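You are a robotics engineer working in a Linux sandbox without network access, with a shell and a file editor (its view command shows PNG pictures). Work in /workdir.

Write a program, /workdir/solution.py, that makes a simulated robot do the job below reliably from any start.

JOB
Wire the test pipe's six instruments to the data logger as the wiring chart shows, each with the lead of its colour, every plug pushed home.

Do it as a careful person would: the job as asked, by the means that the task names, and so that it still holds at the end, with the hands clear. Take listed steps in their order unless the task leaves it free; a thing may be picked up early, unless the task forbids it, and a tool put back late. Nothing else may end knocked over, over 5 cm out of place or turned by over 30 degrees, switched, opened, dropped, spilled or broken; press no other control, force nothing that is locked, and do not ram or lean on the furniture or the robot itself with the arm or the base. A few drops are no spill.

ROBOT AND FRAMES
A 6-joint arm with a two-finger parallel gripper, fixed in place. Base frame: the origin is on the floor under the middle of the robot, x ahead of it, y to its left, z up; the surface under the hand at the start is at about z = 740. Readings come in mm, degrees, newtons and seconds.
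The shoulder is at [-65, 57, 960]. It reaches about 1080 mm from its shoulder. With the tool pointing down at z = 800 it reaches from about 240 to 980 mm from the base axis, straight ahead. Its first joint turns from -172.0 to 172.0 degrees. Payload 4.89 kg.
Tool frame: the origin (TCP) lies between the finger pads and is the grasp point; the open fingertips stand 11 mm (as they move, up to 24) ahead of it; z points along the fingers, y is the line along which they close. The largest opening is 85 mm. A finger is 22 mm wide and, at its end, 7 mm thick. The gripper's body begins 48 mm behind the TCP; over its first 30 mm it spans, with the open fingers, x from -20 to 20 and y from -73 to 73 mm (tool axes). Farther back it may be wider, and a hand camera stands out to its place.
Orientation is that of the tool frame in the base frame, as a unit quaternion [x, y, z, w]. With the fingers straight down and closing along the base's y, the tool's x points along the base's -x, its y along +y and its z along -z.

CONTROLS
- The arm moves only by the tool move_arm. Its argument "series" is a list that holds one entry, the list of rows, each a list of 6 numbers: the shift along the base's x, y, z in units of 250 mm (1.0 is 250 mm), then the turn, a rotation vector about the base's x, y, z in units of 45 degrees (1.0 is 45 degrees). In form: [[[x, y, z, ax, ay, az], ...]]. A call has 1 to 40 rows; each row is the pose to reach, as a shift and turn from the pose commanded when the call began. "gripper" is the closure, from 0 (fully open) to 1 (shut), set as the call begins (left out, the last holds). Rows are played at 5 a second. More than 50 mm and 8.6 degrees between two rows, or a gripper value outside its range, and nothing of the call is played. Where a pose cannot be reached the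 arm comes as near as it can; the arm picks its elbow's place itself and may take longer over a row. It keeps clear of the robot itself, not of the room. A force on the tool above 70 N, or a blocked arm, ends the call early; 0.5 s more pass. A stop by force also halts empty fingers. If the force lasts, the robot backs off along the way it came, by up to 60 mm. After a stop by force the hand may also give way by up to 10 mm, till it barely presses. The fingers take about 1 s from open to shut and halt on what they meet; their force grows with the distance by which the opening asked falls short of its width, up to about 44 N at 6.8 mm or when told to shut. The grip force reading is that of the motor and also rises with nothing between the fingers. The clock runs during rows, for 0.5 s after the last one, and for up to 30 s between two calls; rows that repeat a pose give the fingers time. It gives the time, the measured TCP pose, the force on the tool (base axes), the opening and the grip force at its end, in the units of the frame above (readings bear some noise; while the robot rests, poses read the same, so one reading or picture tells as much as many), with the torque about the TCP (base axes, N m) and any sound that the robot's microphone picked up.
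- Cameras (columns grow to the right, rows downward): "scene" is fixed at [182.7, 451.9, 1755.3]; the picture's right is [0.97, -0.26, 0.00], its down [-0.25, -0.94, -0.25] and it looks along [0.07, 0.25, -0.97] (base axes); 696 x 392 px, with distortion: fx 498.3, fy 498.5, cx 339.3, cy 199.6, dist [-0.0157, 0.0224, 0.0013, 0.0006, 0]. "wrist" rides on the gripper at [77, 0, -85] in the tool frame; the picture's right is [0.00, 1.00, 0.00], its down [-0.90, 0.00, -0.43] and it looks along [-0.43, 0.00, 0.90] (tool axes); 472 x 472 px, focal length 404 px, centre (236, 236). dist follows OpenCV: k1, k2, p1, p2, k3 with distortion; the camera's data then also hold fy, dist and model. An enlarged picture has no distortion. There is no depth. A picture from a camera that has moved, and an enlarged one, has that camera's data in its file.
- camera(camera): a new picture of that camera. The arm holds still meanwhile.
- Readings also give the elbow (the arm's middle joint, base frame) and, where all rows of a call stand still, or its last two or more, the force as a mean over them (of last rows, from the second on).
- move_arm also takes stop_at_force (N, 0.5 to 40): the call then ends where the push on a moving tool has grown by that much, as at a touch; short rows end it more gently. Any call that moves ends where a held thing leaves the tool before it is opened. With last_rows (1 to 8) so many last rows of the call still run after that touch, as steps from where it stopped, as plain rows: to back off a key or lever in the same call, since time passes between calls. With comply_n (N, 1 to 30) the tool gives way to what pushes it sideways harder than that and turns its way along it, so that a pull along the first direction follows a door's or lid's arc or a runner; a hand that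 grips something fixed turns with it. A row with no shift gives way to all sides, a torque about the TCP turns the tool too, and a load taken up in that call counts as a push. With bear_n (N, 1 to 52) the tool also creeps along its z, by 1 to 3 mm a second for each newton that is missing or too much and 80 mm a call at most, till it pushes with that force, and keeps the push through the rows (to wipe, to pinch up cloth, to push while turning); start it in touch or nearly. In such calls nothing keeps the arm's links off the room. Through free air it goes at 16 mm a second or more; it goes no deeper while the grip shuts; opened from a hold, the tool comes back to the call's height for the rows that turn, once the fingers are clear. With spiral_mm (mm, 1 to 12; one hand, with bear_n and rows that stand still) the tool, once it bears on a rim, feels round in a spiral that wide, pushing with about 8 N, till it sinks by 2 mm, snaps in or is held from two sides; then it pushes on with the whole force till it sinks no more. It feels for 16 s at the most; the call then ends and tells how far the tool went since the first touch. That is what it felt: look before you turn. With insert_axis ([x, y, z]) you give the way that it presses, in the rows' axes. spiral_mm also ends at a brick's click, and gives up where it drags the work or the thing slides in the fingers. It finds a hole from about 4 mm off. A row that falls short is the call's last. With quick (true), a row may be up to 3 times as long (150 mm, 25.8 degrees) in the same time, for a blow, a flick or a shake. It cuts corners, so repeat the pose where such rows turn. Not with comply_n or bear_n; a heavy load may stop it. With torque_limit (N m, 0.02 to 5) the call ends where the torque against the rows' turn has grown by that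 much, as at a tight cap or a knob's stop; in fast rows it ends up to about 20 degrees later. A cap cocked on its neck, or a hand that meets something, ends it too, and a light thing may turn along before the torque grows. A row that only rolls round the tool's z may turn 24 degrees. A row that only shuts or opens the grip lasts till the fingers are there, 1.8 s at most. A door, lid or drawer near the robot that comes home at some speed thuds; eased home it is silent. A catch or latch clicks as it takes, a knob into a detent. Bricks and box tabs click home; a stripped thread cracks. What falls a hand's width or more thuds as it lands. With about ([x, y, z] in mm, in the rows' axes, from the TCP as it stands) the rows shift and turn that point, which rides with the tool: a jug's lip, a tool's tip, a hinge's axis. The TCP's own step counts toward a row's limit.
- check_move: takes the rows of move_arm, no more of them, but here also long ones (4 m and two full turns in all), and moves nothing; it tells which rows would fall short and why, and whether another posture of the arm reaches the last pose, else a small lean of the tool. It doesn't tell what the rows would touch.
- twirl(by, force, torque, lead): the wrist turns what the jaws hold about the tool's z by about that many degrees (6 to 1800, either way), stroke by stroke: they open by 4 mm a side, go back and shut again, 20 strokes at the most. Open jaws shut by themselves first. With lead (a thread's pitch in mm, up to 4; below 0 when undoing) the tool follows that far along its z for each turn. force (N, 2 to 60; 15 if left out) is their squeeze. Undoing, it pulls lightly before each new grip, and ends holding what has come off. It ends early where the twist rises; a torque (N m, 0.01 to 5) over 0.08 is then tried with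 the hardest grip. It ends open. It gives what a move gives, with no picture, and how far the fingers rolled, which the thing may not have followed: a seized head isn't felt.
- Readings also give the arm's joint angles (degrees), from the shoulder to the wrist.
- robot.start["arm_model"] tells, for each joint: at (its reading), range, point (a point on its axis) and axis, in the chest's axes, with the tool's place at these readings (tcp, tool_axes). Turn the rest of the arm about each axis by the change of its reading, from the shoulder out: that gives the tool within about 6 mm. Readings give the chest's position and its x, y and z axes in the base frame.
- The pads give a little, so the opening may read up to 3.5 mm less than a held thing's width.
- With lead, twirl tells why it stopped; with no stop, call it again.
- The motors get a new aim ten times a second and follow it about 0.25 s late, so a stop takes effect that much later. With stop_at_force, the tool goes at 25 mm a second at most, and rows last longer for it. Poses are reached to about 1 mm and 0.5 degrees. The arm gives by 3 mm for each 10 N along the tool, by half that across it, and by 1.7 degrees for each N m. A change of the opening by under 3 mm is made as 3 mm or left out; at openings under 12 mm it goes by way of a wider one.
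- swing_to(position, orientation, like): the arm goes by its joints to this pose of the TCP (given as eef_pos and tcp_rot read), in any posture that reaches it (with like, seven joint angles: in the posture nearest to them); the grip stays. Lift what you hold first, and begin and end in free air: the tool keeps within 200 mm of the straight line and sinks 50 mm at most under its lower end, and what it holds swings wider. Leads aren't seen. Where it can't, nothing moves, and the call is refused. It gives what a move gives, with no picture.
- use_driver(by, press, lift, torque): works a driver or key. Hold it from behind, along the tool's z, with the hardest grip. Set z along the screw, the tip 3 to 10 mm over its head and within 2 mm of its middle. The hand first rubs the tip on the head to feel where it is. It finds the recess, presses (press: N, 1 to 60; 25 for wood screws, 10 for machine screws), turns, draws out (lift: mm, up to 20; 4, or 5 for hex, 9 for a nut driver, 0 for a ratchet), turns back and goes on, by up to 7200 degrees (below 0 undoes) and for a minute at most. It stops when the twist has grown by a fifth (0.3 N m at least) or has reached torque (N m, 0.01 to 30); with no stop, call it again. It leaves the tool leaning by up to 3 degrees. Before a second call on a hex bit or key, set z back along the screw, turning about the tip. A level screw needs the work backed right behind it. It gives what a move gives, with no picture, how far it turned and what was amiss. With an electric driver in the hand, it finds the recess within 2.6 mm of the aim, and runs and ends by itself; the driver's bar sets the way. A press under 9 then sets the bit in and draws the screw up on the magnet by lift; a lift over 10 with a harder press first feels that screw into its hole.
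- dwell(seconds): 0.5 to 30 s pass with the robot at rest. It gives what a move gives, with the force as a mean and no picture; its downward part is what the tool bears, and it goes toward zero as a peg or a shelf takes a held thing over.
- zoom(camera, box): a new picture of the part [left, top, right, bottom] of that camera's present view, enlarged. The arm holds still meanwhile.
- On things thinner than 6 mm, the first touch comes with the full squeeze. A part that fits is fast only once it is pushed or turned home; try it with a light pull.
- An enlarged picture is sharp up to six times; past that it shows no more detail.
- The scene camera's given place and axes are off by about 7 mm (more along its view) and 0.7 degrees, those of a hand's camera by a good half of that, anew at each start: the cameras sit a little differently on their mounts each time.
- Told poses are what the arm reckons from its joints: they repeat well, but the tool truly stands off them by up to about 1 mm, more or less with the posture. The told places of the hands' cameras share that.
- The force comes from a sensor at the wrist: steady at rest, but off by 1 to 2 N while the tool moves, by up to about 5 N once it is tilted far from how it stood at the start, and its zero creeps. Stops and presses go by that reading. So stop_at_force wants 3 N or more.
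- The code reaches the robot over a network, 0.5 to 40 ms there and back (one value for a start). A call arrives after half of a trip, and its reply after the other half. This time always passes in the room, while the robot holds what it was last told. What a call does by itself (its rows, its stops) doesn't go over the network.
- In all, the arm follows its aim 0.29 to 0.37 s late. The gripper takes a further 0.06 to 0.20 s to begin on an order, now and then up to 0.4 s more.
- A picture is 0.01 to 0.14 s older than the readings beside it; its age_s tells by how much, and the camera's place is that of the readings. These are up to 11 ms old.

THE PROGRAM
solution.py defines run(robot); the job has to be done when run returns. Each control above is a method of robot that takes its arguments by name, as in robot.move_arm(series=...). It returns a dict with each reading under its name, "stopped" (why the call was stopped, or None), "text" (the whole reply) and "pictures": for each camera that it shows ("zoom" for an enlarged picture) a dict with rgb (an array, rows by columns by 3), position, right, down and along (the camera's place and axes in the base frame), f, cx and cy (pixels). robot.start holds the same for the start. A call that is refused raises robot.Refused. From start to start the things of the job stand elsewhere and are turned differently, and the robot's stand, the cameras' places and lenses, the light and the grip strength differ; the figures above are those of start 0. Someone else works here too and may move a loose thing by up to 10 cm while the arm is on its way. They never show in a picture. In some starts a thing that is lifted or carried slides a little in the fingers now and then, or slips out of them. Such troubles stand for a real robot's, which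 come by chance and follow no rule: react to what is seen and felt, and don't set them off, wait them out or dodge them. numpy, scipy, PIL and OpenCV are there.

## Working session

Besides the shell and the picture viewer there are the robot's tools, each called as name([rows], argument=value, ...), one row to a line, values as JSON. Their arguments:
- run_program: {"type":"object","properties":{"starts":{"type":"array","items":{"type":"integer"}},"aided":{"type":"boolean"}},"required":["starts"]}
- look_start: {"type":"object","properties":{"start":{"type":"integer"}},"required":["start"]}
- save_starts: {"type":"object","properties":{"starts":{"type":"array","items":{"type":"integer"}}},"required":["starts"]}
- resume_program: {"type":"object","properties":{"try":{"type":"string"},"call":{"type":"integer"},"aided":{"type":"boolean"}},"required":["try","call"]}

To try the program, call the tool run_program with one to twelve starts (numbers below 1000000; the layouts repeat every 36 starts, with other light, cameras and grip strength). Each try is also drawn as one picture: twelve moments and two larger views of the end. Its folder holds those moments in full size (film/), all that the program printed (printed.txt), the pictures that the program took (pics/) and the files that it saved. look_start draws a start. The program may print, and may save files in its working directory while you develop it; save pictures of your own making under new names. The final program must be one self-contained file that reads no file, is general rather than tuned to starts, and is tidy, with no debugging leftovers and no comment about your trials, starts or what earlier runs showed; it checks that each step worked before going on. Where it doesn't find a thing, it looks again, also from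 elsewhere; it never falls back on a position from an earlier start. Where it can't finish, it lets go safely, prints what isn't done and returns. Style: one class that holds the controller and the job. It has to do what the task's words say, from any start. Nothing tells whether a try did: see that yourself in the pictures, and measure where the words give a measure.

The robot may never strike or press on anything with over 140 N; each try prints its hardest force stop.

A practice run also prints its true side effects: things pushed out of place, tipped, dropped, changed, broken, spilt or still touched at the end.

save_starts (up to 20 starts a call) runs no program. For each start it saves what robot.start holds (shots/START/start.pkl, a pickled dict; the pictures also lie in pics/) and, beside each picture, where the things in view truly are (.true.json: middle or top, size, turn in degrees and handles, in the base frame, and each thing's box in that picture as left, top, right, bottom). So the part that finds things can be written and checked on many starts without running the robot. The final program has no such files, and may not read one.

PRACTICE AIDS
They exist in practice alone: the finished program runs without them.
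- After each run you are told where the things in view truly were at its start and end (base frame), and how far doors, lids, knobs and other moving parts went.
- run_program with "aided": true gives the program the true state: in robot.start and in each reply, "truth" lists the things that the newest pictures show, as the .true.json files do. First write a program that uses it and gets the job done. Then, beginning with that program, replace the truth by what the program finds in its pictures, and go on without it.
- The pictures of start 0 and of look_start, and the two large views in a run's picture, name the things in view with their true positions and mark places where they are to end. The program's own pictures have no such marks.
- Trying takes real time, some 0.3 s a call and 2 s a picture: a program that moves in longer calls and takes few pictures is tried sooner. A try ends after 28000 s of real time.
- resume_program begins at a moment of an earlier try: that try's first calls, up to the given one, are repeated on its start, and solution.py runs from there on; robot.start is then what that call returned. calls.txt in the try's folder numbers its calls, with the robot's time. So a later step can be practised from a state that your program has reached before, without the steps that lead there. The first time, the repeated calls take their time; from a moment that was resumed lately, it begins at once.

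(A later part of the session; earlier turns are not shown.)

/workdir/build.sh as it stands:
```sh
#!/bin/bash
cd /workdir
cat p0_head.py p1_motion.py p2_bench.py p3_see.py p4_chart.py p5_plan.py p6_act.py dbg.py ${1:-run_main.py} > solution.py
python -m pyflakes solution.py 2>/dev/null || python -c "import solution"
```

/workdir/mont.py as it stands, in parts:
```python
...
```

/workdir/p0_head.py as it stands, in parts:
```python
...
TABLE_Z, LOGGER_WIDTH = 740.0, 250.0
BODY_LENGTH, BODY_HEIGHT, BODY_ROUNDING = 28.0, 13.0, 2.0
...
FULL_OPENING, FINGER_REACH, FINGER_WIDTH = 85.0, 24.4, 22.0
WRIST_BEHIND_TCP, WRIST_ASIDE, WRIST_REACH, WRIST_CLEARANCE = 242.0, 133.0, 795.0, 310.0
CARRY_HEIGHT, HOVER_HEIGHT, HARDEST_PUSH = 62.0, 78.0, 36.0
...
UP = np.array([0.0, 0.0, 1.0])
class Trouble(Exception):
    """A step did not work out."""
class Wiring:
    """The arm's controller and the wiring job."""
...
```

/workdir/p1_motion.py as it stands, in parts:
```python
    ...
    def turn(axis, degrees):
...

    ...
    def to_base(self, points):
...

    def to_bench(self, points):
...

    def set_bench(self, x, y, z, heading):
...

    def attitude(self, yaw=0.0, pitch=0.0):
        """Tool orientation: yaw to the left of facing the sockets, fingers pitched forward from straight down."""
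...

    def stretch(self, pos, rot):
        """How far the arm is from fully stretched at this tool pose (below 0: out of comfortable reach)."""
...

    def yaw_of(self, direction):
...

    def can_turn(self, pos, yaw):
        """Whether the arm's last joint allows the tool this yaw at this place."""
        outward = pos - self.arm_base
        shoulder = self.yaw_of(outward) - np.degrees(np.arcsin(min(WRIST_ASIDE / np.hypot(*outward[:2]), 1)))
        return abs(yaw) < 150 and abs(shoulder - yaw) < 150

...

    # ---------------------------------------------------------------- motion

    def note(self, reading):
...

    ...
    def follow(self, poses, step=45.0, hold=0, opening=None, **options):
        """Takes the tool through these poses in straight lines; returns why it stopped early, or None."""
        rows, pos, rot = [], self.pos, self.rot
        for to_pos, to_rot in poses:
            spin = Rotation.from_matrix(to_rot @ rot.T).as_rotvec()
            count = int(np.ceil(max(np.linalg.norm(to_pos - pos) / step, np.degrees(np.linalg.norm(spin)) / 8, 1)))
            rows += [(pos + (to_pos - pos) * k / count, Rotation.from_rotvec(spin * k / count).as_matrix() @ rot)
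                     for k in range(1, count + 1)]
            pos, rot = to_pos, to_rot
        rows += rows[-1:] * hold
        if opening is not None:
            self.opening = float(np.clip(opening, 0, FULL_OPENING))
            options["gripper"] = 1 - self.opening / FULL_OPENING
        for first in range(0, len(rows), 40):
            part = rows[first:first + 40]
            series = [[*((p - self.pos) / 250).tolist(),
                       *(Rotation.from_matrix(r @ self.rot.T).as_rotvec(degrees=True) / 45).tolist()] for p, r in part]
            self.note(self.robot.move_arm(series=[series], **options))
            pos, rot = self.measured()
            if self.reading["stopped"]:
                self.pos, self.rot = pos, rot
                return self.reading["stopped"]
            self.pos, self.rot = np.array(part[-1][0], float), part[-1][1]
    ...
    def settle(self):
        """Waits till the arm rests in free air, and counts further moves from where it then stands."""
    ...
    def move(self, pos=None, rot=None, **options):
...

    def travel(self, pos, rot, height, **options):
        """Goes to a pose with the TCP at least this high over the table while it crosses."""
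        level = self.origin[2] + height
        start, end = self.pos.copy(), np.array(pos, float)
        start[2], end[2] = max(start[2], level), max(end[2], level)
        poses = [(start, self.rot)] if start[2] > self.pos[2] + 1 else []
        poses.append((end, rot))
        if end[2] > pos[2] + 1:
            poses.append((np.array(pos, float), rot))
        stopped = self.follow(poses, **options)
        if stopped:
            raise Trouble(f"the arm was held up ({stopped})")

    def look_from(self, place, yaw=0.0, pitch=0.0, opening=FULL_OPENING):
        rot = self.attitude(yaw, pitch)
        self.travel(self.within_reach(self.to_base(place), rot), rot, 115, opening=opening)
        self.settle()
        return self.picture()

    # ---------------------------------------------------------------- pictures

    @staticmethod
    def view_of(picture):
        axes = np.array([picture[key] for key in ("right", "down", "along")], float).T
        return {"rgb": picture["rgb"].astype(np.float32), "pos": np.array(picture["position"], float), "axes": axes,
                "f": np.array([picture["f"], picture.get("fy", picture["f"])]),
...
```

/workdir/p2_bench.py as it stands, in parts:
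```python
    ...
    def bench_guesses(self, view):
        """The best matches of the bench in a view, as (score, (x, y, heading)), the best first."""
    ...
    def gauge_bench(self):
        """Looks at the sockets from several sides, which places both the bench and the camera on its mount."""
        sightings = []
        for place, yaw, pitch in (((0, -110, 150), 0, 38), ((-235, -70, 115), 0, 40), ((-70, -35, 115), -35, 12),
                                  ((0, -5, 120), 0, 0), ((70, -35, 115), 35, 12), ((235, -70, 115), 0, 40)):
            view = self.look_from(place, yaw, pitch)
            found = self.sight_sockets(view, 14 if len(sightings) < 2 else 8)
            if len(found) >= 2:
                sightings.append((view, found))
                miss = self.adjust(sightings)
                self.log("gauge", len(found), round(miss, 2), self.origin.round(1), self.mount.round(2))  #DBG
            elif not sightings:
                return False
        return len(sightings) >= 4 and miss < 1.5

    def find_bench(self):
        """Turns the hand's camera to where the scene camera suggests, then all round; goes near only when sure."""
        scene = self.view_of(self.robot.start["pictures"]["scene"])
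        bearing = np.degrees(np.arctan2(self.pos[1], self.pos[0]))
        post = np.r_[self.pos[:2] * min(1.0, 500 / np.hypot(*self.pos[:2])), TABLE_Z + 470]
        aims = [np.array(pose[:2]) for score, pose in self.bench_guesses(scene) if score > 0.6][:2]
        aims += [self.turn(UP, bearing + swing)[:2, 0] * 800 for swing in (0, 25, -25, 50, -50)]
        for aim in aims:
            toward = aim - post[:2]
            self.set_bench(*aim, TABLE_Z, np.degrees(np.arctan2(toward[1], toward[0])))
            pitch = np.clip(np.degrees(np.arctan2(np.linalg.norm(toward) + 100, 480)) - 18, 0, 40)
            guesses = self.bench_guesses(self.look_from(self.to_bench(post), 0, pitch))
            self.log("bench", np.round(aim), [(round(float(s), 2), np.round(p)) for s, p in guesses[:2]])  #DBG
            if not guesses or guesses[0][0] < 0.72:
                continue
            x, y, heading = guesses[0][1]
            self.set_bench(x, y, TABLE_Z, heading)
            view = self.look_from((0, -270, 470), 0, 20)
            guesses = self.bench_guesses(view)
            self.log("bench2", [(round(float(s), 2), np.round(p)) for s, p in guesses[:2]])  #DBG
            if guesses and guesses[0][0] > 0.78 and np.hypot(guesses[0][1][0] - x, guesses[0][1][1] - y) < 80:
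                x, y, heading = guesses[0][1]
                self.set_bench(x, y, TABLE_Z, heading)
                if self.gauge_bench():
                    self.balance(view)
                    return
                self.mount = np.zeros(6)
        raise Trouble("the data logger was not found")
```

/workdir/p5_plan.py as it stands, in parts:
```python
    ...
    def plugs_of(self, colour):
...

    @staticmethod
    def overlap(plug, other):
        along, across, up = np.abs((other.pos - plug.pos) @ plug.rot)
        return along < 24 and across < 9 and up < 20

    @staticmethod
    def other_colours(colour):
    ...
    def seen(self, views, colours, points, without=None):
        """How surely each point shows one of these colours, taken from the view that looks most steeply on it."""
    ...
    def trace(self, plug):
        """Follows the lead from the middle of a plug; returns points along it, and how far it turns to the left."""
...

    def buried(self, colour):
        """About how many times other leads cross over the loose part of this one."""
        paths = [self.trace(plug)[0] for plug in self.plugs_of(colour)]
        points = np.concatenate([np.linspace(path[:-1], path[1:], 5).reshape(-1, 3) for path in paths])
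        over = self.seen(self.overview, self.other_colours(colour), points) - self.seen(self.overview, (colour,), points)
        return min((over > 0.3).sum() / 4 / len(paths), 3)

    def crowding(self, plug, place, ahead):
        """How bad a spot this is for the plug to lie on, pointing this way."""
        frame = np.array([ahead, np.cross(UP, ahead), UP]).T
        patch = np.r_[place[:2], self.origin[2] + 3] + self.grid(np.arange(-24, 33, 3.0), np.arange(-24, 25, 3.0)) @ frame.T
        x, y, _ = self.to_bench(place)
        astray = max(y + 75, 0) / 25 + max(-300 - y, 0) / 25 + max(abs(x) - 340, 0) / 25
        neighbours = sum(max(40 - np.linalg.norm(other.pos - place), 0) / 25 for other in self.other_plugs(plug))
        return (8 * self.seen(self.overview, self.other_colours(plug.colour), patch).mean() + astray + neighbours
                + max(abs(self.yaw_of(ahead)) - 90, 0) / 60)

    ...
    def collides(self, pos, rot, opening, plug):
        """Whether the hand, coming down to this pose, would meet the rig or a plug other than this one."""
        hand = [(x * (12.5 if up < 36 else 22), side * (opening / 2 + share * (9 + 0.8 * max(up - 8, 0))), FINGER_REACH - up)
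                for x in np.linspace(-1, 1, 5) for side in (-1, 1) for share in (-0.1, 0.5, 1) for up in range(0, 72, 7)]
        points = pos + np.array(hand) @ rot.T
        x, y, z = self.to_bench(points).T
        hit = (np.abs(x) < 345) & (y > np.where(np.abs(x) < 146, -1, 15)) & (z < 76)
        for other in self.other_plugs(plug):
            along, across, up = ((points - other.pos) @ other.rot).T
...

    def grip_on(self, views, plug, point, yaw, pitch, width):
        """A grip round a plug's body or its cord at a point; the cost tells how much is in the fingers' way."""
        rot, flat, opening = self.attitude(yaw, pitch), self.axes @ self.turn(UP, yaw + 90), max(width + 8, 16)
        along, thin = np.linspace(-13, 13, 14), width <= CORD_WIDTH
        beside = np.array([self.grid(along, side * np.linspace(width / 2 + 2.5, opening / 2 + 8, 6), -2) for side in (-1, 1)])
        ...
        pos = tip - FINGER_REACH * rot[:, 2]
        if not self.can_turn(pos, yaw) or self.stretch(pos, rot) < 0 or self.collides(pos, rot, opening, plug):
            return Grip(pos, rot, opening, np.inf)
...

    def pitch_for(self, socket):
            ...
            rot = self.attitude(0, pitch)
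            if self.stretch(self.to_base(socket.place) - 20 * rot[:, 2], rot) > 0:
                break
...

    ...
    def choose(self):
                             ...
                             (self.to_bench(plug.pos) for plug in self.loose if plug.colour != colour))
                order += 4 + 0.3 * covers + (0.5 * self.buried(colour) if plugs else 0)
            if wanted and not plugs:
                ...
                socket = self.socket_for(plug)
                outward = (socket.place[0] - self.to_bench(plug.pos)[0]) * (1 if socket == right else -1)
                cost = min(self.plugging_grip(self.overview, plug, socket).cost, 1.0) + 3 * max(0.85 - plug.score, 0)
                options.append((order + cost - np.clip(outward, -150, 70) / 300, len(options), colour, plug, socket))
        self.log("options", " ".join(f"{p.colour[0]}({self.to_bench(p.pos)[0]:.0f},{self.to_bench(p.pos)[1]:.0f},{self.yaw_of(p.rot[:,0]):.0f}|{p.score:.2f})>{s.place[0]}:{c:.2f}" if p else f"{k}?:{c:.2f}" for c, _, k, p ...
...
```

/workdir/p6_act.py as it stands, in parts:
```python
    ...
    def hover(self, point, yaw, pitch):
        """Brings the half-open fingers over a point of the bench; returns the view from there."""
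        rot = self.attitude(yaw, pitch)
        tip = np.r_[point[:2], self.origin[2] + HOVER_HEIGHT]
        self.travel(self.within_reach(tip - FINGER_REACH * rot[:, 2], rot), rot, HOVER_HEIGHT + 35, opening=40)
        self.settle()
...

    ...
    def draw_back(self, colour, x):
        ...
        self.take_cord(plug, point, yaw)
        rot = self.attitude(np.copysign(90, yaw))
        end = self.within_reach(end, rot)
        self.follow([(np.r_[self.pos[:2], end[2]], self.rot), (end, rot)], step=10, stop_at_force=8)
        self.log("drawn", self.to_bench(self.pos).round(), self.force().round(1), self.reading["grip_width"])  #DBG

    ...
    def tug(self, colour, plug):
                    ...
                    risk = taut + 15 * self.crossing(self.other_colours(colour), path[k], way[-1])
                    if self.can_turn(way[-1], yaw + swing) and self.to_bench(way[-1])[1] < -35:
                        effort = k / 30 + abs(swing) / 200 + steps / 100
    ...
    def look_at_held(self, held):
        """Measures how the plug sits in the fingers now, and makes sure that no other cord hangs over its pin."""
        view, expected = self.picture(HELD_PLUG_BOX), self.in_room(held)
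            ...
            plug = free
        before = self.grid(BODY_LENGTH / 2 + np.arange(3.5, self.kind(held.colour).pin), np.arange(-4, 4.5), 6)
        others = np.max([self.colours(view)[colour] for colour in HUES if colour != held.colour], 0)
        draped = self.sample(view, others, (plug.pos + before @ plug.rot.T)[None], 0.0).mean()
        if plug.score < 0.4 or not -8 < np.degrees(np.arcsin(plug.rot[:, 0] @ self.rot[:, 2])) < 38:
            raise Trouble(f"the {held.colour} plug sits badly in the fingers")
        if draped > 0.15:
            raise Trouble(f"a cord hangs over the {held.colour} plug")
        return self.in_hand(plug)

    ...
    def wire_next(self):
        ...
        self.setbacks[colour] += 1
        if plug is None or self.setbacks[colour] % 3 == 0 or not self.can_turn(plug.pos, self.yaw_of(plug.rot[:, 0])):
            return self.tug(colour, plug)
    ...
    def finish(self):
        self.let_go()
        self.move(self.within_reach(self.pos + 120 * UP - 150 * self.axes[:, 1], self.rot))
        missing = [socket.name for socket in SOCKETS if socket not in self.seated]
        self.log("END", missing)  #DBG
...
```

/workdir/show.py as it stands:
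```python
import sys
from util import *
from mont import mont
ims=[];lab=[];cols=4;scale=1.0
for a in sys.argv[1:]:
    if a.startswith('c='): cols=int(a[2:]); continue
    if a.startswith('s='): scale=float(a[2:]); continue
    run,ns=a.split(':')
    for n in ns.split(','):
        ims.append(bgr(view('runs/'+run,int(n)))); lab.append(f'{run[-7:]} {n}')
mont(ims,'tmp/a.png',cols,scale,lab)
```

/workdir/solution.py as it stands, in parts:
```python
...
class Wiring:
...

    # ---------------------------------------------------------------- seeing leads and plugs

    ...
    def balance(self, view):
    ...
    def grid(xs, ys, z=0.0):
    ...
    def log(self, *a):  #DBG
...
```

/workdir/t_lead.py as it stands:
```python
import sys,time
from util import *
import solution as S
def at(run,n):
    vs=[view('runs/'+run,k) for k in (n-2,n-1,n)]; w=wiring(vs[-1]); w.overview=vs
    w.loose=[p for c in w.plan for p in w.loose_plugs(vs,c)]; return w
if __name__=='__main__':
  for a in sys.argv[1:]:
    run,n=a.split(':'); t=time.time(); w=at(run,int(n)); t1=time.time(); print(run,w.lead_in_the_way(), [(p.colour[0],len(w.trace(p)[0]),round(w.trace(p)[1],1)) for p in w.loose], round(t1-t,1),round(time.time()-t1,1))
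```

```bash
cd /workdir && grep -E "inspect" runs/013_start4/log.txt | sed -n '3,4p' | cut -c1-120; grep -E "inspect" runs/013_start2/log.txt | sed -n '3,5p'| cut -c1-120; sed -n '/\[557 v75\]/,/\[570/p' runs/013_start2/log.txt | head -6 | cut -c1-120;  python show.py 013_start4:58,59,60,135,142 013_start2:58,59,60 c=4 s=0.7
```

```text
[390 v52] inspect green [ 305.8 -240.7    5.6] [76.6  1.2 -1.1] 0.95 0.95
[454 v59] inspect green [ 234.7 -249.8   10.9] [-17.2   9.4  20.2] 1.0 0.45
[372 v52] inspect blue [-109.9 -244.5    6.3] [88.   0.8 -0.5] 1.0 1.0
[428 v59] inspect blue [-211.8 -297.3    9.1] [-145.4    2.1  -20.7] 0.95 0.46
[537 v74] inspect blue [-161.8  -85.5    6.8] [ 1.275e+02  2.600e+00 -1.000e-01] 1.0 1.0
[557 v75] enter (0, 0) 4.4 [-0.3  0.6] [ 0.1 -5.3  2.8]
[559 v75] push 2 4.4 [-0.4  0.9] [  1.8 -18.9   4.9] None
[561 v75] push 5 -0.1 [-0.5  0.8] [  2.1 -17.8   2.8] snap
[561 v75] SEATED blue reference meter False
[566 v76] seat reference meter [-0.18 -0.53 -0.  ] 1.0
[577 v79] places r(-191,-235,-4|0.98) r(-279,-242,-5|0.98) g(389,-244,-13|0.98) g(296,-244,-11|0.98) o(40,-246,6|0.99) o
```

View /workdir/tmp/a.png

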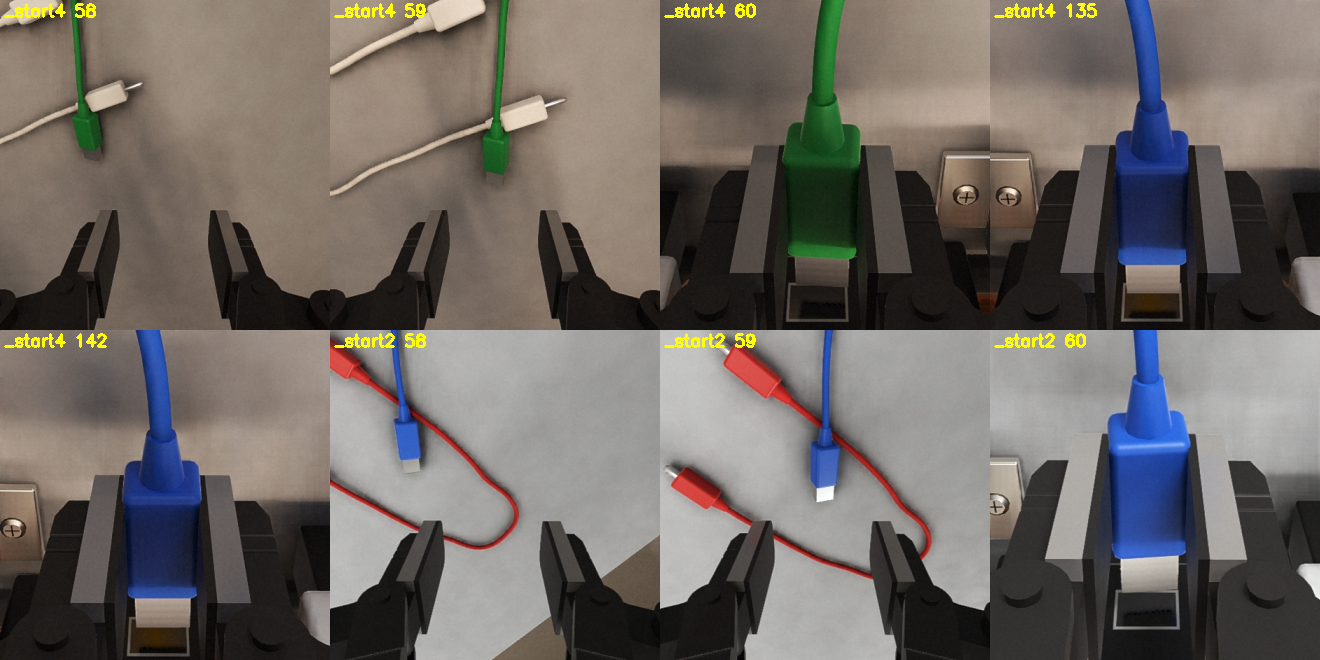

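```bash
cd /workdir && cat > run_probe.py <<'E'


def run(robot):
    w = Wiring(robot)
    import re
    for z in (42, 135, 250, 368, 420, 470):
        line = []
        for bearing in (-40, -10, 20, 45, 60, 75, 90, 110):
            w.set_bench(0, 0, TABLE_Z, bearing)
            rot = w.attitude(0, 0)
            d = w.turn(UP, bearing)[:, 0]
            radii = list(range(520, 199, -20))
            poses = [np.r_[(w.arm_base + d * r)[:2], TABLE_Z + z] for r in radii]
            series = [[*((p - w.pos) / 250).tolist(), *(Rotation.from_matrix(rot @ w.rot.T).as_rotvec(degrees=True) / 45).tolist()] for p in poses]
            t = robot.check_move(series=[series])["text"]
            m = re.search(r"row (\d+)", t)
            line.append(f"{bearing}:{radii[int(m.group(1)) - 1] if m else 'ok'}")
            if z == 470 and bearing == 60: print(t[:400])
        print(z, line)
E
./build.sh run_probe.py
```

```text
(no output)
```

run_program(starts=[1])

```text
start 1: the program ran to its end; ended at 2 s after 48 calls; force stops 0; side effects: none; picture: runs/014_start1/film.png
truly, at the start (base frame, mm): red lead middle [85.0, 745.0, 743.0]; red plug middle [180.0, 802.0, 746.0], turned -76.0 degrees; red plug middle [196.0, 740.0, 746.0], turned -76.0 degrees; yellow lead middle [302.0, 554.0, 743.0]; yellow plug middle [361.0, 650.0, 746.0], turned -48.0 degrees; yellow plug middle [404.0, 602.0, 746.0], turned -48.0 degrees; blue lead middle [188.0, 658.0, 743.0]; blue plug middle [268.0, 737.0, 746.0], turned -62.0 degrees; blue plug middle [298.0, 681.0, 746.0], turned -62.0 degrees; green lead middle [498.0, 306.0, 743.0]; green plug middle [598.0, 359.0, 746.0], turned -79.0 degrees; green plug middle [610.0, 296.0, 746.0], turned -79.0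 degrees; orange lead middle [351.0, 422.0, 743.0]; orange plug middle [388.0, 526.0, 746.0], turned -36.0 degrees; orange plug middle [440.0, 489.0, 746.0], turned -36.0 degrees; white lead middle [437.0, 388.0, 743.0]
truly, at the end (base frame, mm): red lead middle [85.0, 745.0, 743.0]; red plug middle [180.0, 802.0, 746.0], turned -76.0 degrees; red plug middle [196.0, 740.0, 746.0], turned -76.0 degrees; yellow lead middle [302.0, 554.0, 743.0]; yellow plug middle [361.0, 650.0, 746.0], turned -48.0 degrees; yellow plug middle [404.0, 602.0, 746.0], turned -48.0 degrees; blue lead middle [188.0, 658.0, 743.0]; blue plug middle [268.0, 737.0, 746.0], turned -62.0 degrees; blue plug middle [298.0, 681.0, 746.0], turned -62.0 degrees; green lead middle [498.0, 306.0, 743.0]; green plug middle [598.0, 359.0, 746.0], turned -79.0 degrees; green plug middle [610.0, 296.0, 746.0], turned -79.0 degrees; orange lead middle [351.0, 422.0, 743.0]; orange plug middle [388.0, 526.0, 746.0], turned -36.0 degrees; orange plug middle [440.0, 489.0, 746.0], turned -36.0 degrees; white lead middle [437.0, 388.0, 743.0]
42 ['-40:520', '-10:520', '20:260', '45:260', '60:260', '75:260', '90:260', '110:260']
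135 ['-40:520', '-10:520', '20:ok', '45:ok', '60:ok', '75:300', '90:300', '110:320']
250 ['-40:520', '-10:520', '20:ok', '45:ok', '60:340', '75:360', '90:360', '110:400']
368 ['-40:520', '-10:520', '20:ok', '45:ok', '60:360', '75:380', '90:380', '110:440']
420 ['-40:520', '-10:520', '20:ok', '45:ok', '60:360', '75:380', '90:380', '110:440']
would fall short: row 9, 10, 11, 12, 13, 14, 15, 16, 17 (row 9: the arm would meet the robot's body; short by 6.0 mm and 0.0 degrees; another posture of the arm reaches the last pose)
470 ['-40:520', '-10:520', '20:ok', '45:ok', '60:360', '75:380', '90:380', '110:420']
```

```bash
cd /workdir && python - <<'E'
def sub(f,a,b,n=1):
    s=open(f).read(); assert s.count(a)==n,(f,a,s.count(a))
    open(f,'w').write(s.replace(a,b))
def between(f,a,b,new):
    s=open(f).read(); i=s.index(a); j=s.index(b,i); open(f,'w').write(s[:i]+new+s[j:])
sub('p0_head.py','WRIST_BEHIND_TCP, WRIST_ASIDE, WRIST_REACH, WRIST_CLEARANCE = 242.0, 133.0, 795.0, 310.0','WRIST_BEHIND_TCP, WRIST_ASIDE, WRIST_REACH, WRIST_ROLL = 242.0, 133.0, 795.0, 166.0\nWRIST_HEIGHTS, WRIST_CLEARANCES = (60, 160, 270), (300, 345, 430)')
between('p1_motion.py','    def can_turn(self','    # ---------------------------------------------------------------- motion','''    def shoulder_yaw(self, pos, rot):
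        outward = pos - WRIST_BEHIND_TCP * rot[:, 2] - self.arm_base
        return self.yaw_of(outward) - np.degrees(np.arcsin(min(WRIST_ASIDE / np.hypot(*outward[:2]), 1)))

    def tool_yaw(self, pos, rot):
        """The tool's yaw, counted the way round in which the arm's last joint gets there."""
        shoulder = self.shoulder_yaw(pos, rot)
        return shoulder + (self.yaw_of(-rot[:, 0]) - shoulder + 180) % 360 - 180

    def allowed(self, pos, rot):
        """This orientation, turned as far as needed to keep the arm's last joint off its ends."""
        roll = self.tool_yaw(pos, rot) - self.shoulder_yaw(pos, rot)
        return self.turn(UP, np.clip(roll, -WRIST_ROLL, WRIST_ROLL) - roll) @ rot

    def within_reach(self, pos, rot):
        """The nearest pose to this one at which the arm is neither stretched, folded nor twisted too far."""
        pos, wrist = np.array(pos, float), pos - WRIST_BEHIND_TCP * rot[:, 2] - self.arm_base
        distance = np.hypot(*wrist[:2])
        outward = wrist * [1, 1, 0] / distance
        pos += outward * max(np.interp(wrist[2], WRIST_HEIGHTS, WRIST_CLEARANCES) - distance, 0)
        while self.stretch(pos, rot) < 0:
            pos -= 4 * outward
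        return pos, self.allowed(pos, rot)

''')
between('p1_motion.py','            spin = Rotation.from_matrix(to_rot @ rot.T)','            pos, rot = to_pos, to_rot','''            spin = self.tool_yaw(to_pos, to_rot) - self.tool_yaw(pos, rot)
            tilt = Rotation.from_matrix(self.turn(UP, -spin) @ to_rot @ rot.T).as_rotvec(degrees=True)
            count = int(np.ceil(max(np.linalg.norm(to_pos - pos) / step, (abs(spin) + np.linalg.norm(tilt)) / 8, 1)))
            rows += [(pos + (to_pos - pos) * share, self.turn(UP, spin * share) @ self.turn(tilt, share) @ rot)
                     for share in np.arange(1, count + 1) / count]
''')
sub('p1_motion.py','range(0, len(rows), 40)','range(0, len(rows), 21)'); sub('p1_motion.py','first + 40]','first + 21]')
sub('p1_motion.py','''        rot = self.attitude(yaw, pitch)
        self.travel(self.within_reach(self.to_base(place), rot), rot, 115, opening=opening)''','''        self.travel(*self.within_reach(self.to_base(place), self.attitude(yaw, pitch)), 115, opening=opening)''')
sub('p1_motion.py','''        if stopped:
            raise Trouble(f"the arm was held up ({stopped})")
''','''        if stopped:
            self.withdraw()
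            raise Trouble(f"the arm was held up ({stopped})")

    def withdraw(self):
        """Raises the hand and takes the arm back to the posture that it began in."""
        start = self.robot.start
        self.move(np.r_[self.pos[:2], max(self.pos[2], TABLE_Z + 220)])
        try:
            self.note(self.robot.swing_to(position=list(start["eef_pos"]), orientation=list(start["tcp_rot"]),
                                          like=list(start["joint angles"])))
        except self.robot.Refused as refusal:
            print(f"the arm stays where it is: {refusal}")
        self.settle()
''')
sub('p1_motion.py','''    @staticmethod
    def angle_between(a, b):
        return np.degrees(Rotation.from_matrix(a @ b.T).magnitude())

''','')
between('p2_bench.py','    def find_bench(self):','    # ---------------------------------------------------------------- seeing','''    def spot_bench(self, post, aim):
        """Turns the hand's camera from a high post toward a place; goes near only if the bench is surely there."""
        toward = aim - post[:2]
        self.set_bench(*aim, TABLE_Z, np.degrees(np.arctan2(toward[1], toward[0])))
        self.mount = np.zeros(6)
        place, pitch = self.to_bench(post), np.clip(np.degrees(np.arctan2(np.linalg.norm(toward) + 100, 480)) - 18, 0, 40)
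        for least, stray in ((0.72, np.inf), (0.78, 80)):
            view = self.look_from(place, 0, pitch)
            score, (x, y, heading) = max(self.bench_guesses(view), default=(0, (0, 0, 0)))
            self.log("bench", np.round(aim), round(float(score), 2), np.round((x, y, heading)))  #DBG
            if score < least or np.hypot(x - self.origin[0], y - self.origin[1]) > stray:
                raise Trouble("the data logger is not in this view")
            self.set_bench(x, y, TABLE_Z, heading)
            place, pitch = (0, -270, 470), 18
        self.gauge_bench()
        self.balance(view)

    def find_bench(self):
        """Looks for the bench where the scene camera suggests, then all round."""
        scene = self.view_of(self.robot.start["pictures"]["scene"])
        bearing = np.degrees(np.arctan2(self.pos[1], self.pos[0]))
        post = np.r_[self.pos[:2] * min(1.0, 500 / np.hypot(*self.pos[:2])), TABLE_Z + 470]
        aims = [np.array(pose[:2]) for score, pose in self.bench_guesses(scene) if score > 0.6][:2]
        aims += [self.turn(UP, bearing + swing)[:2, 0] * 800 for swing in (0, 25, -25, 50, -50)]
        for aim in aims:
            try:
                return self.spot_bench(post, aim)
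            except Trouble as trouble:
                print(f"setback: {trouble}")
        raise Trouble("the data logger was not found")

''') if False else None
s=open('p2_bench.py').read(); i=s.index('    def find_bench(self):')
s=s[:i]+'''    def spot_bench(self, post, aim):
        """Turns the hand's camera from a high post toward a place; goes near only if the bench is surely there."""
        toward = aim - post[:2]
        self.set_bench(*aim, TABLE_Z, np.degrees(np.arctan2(toward[1], toward[0])))
        self.mount = np.zeros(6)
        place, pitch = self.to_bench(post), np.clip(np.degrees(np.arctan2(np.linalg.norm(toward) + 100, 480)) - 18, 0, 40)
        for least, stray in ((0.72, np.inf), (0.78, 80)):
            view = self.look_from(place, 0, pitch)
            score, (x, y, heading) = max(self.bench_guesses(view), default=(0, (0, 0, 0)))
            self.log("bench", np.round(aim), round(float(score), 2), np.round((x, y, heading)))  #DBG
            if score < least or np.hypot(x - self.origin[0], y - self.origin[1]) > stray:
                raise Trouble("the data logger is not in this view")
            self.set_bench(x, y, TABLE_Z, heading)
            place, pitch = (0, -270, 470), 18
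        self.gauge_bench()
        self.balance(view)

    def find_bench(self):
        """Looks for the bench where the scene camera suggests, then all round."""
        scene = self.view_of(self.robot.start["pictures"]["scene"])
        bearing = np.degrees(np.arctan2(self.pos[1], self.pos[0]))
        post = np.r_[self.pos[:2] * min(1.0, 500 / np.hypot(*self.pos[:2])), TABLE_Z + 470]
        aims = [np.array(pose[:2]) for score, pose in self.bench_guesses(scene) if score > 0.6][:2]
        aims += [self.turn(UP, bearing + swing)[:2, 0] * 800 for swing in (0, 25, -25, 50, -50)]
        for aim in aims:
            try:
                return self.spot_bench(post, aim)
            except Trouble as trouble:
                print(f"setback: {trouble}")
        raise Trouble("the data logger was not found")

'''
s=s.replace('''            elif not sightings:
                return False
        return len(sightings) >= 4 and miss < 1.5
''','''            elif not sightings:
                break
        if len(sightings) < 4 or miss > 1.5:
            raise Trouble("the sockets are not where the bench seemed to be")
''')
open('p2_bench.py','w').write(s)
# planning
sub('p5_plan.py','''        points = pos + np.array(hand) @ rot.T
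''','''        camera = [(x, y, z) for x in (35, 60, 85, 105) for y in (-25, 25) for z in (-65, -115)]
        points = pos + np.array(hand + camera) @ rot.T
''')
sub('p5_plan.py','''        rot, flat, opening = self.attitude(yaw, pitch), self.axes @ self.turn(UP, yaw + 90), max(width + 8, 16)
''','''        square, flat = self.attitude(yaw, pitch), self.axes @ self.turn(UP, yaw + 90)
        rot = self.allowed(point, square)
        opening = max(width + 8, 16) + BODY_LENGTH * abs(rot[:, 1] @ flat[:, 0])
''')
sub('p5_plan.py','if not self.can_turn(pos, yaw) or self.stretch','if self.stretch')
between('p5_plan.py','    def buried(self','    def crowding(self','''    def buried(self, colour):
        """How much other leads weigh on this one: about 1 for each that crosses over it, more near a plug."""
        weights = []
        for plug in self.plugs_of(colour):
            path = self.trace(plug)[0][:34]
            points = np.linspace(path[:-1], path[1:], 5)
            over = self.seen(self.overview, self.other_colours(colour), points) - self.seen(self.overview, (colour,), points)
            covered = np.minimum((over > 0.3).sum(0), 3) / 3
            weights += [2 - spot.start / 20 for spot, in ndimage.find_objects(ndimage.label(covered > 0.5)[0])]
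        return sum(weights)

''')
sub('p5_plan.py','''                outward = (socket.place[0] - self.to_bench(plug.pos)[0]) * (1 if socket == right else -1)
''','''                drag = max([np.linalg.norm(self.to_bench(mate.pos) - socket.place) - 240
                            for mate in plugs if mate is not plug] + [0])
''')
sub('p5_plan.py','order + cost - np.clip(outward, -150, 70) / 300','order + cost + min(drag / 150, 0.8)')
sub('p5_plan.py','order += 4 + 0.3 * covers + (0.5 * self.buried(colour) if plugs else 0)','order += 4 + 0.3 * covers + self.buried(colour)')
sub('p6_act.py','self.travel(self.within_reach(tip - FINGER_REACH * rot[:, 2], rot), rot, HOVER','self.travel(*self.within_reach(tip - FINGER_REACH * rot[:, 2], rot), HOVER')
sub('p6_act.py','''        rot = self.attitude(np.copysign(90, yaw))
        end = self.within_reach(end, rot)
''','''        end, rot = self.within_reach(end, self.attitude(np.copysign(90, yaw)))
''')
sub('p6_act.py','if self.can_turn(way[-1], yaw + swing) and self.to_bench(way[-1])[1] < -35:','roll = yaw + swing - self.shoulder_yaw(way[-1], self.attitude())\n                    if abs(roll) < WRIST_ROLL and self.to_bench(way[-1])[1] < -60:')
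sub('p6_act.py',' or not self.can_turn(plug.pos, self.yaw_of(plug.rot[:, 0])):',':')
between('p6_act.py','        before = self.grid(BODY_LENGTH / 2 + np.arange(3.5','        if plug.score < 0.4 or','')
sub('p6_act.py','''        if draped > 0.15:
            raise Trouble(f"a cord hangs over the {held.colour} plug")
''','')
sub('p6_act.py','"""Measures how the plug sits in the fingers now, and makes sure that no other cord hangs over its pin."""','"""Measures how the plug sits in the fingers now."""')
sub('p6_act.py','''        self.move(self.within_reach(self.pos + 120 * UP - 150 * self.axes[:, 1], self.rot))
''','''        self.withdraw()
''')
sub('p5_plan.py',' + max(abs(self.yaw_of(ahead)) - 90, 0) / 60)',' + max(abs(self.yaw_of(ahead)) - 90, 0) / 200)') if ' + max(abs(self.yaw_of(ahead)) - 90, 0) / 60)' in open('p5_plan.py').read() else print('nope')
E
./build.sh; grep -n "can_turn\|WRIST_CLEARANCE\b" solution.py; python t_lead.py 011_start18:12 011_start22:12 011_start27:12 011_start34:12 011_start9:12 013_start27:20 013_start27:24 | sed 's/places.*{/{/; s/np.float64//g; s/\[(.*//'
```

```text
{'red': 0, 'yellow': 0.7999999999999998, 'blue': 0, 'green': 0, 'orange': 0, 'white': 0}
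011_start18 ('blue', (-140.0)) 
{'red': 0, 'yellow': 1.25, 'blue': 0, 'green': 0, 'orange': 0, 'white': 0}
011_start22 ('blue', (-205.0)) 
{'yellow': 1.75, 'blue': 1.25, 'green': 0.7999999999999998, 'orange': 0, 'white': 1.3}
011_start27 ('orange', (-40.90204975468896)) 
{'red': 0, 'yellow': 0.7, 'blue': 0, 'green': 0, 'orange': 5.050000000000001, 'white': 0}
011_start34 ('blue', (-171.97891323679397)) 
{'red': 0, 'yellow': 0, 'blue': 0, 'green': 0, 'orange': 0, 'white': 0}
011_start9 ('blue', (-150.40683795524012)) 
{'yellow': 1.35, 'blue': 2.0999999999999996, 'green': 0.8, 'white': 1.7}
013_start27 ('green', (310.64339194575143)) 
{'yellow': 1.35, 'blue': 2.0999999999999996}
013_start27 ('yellow', (70.74517130719909)) 
```

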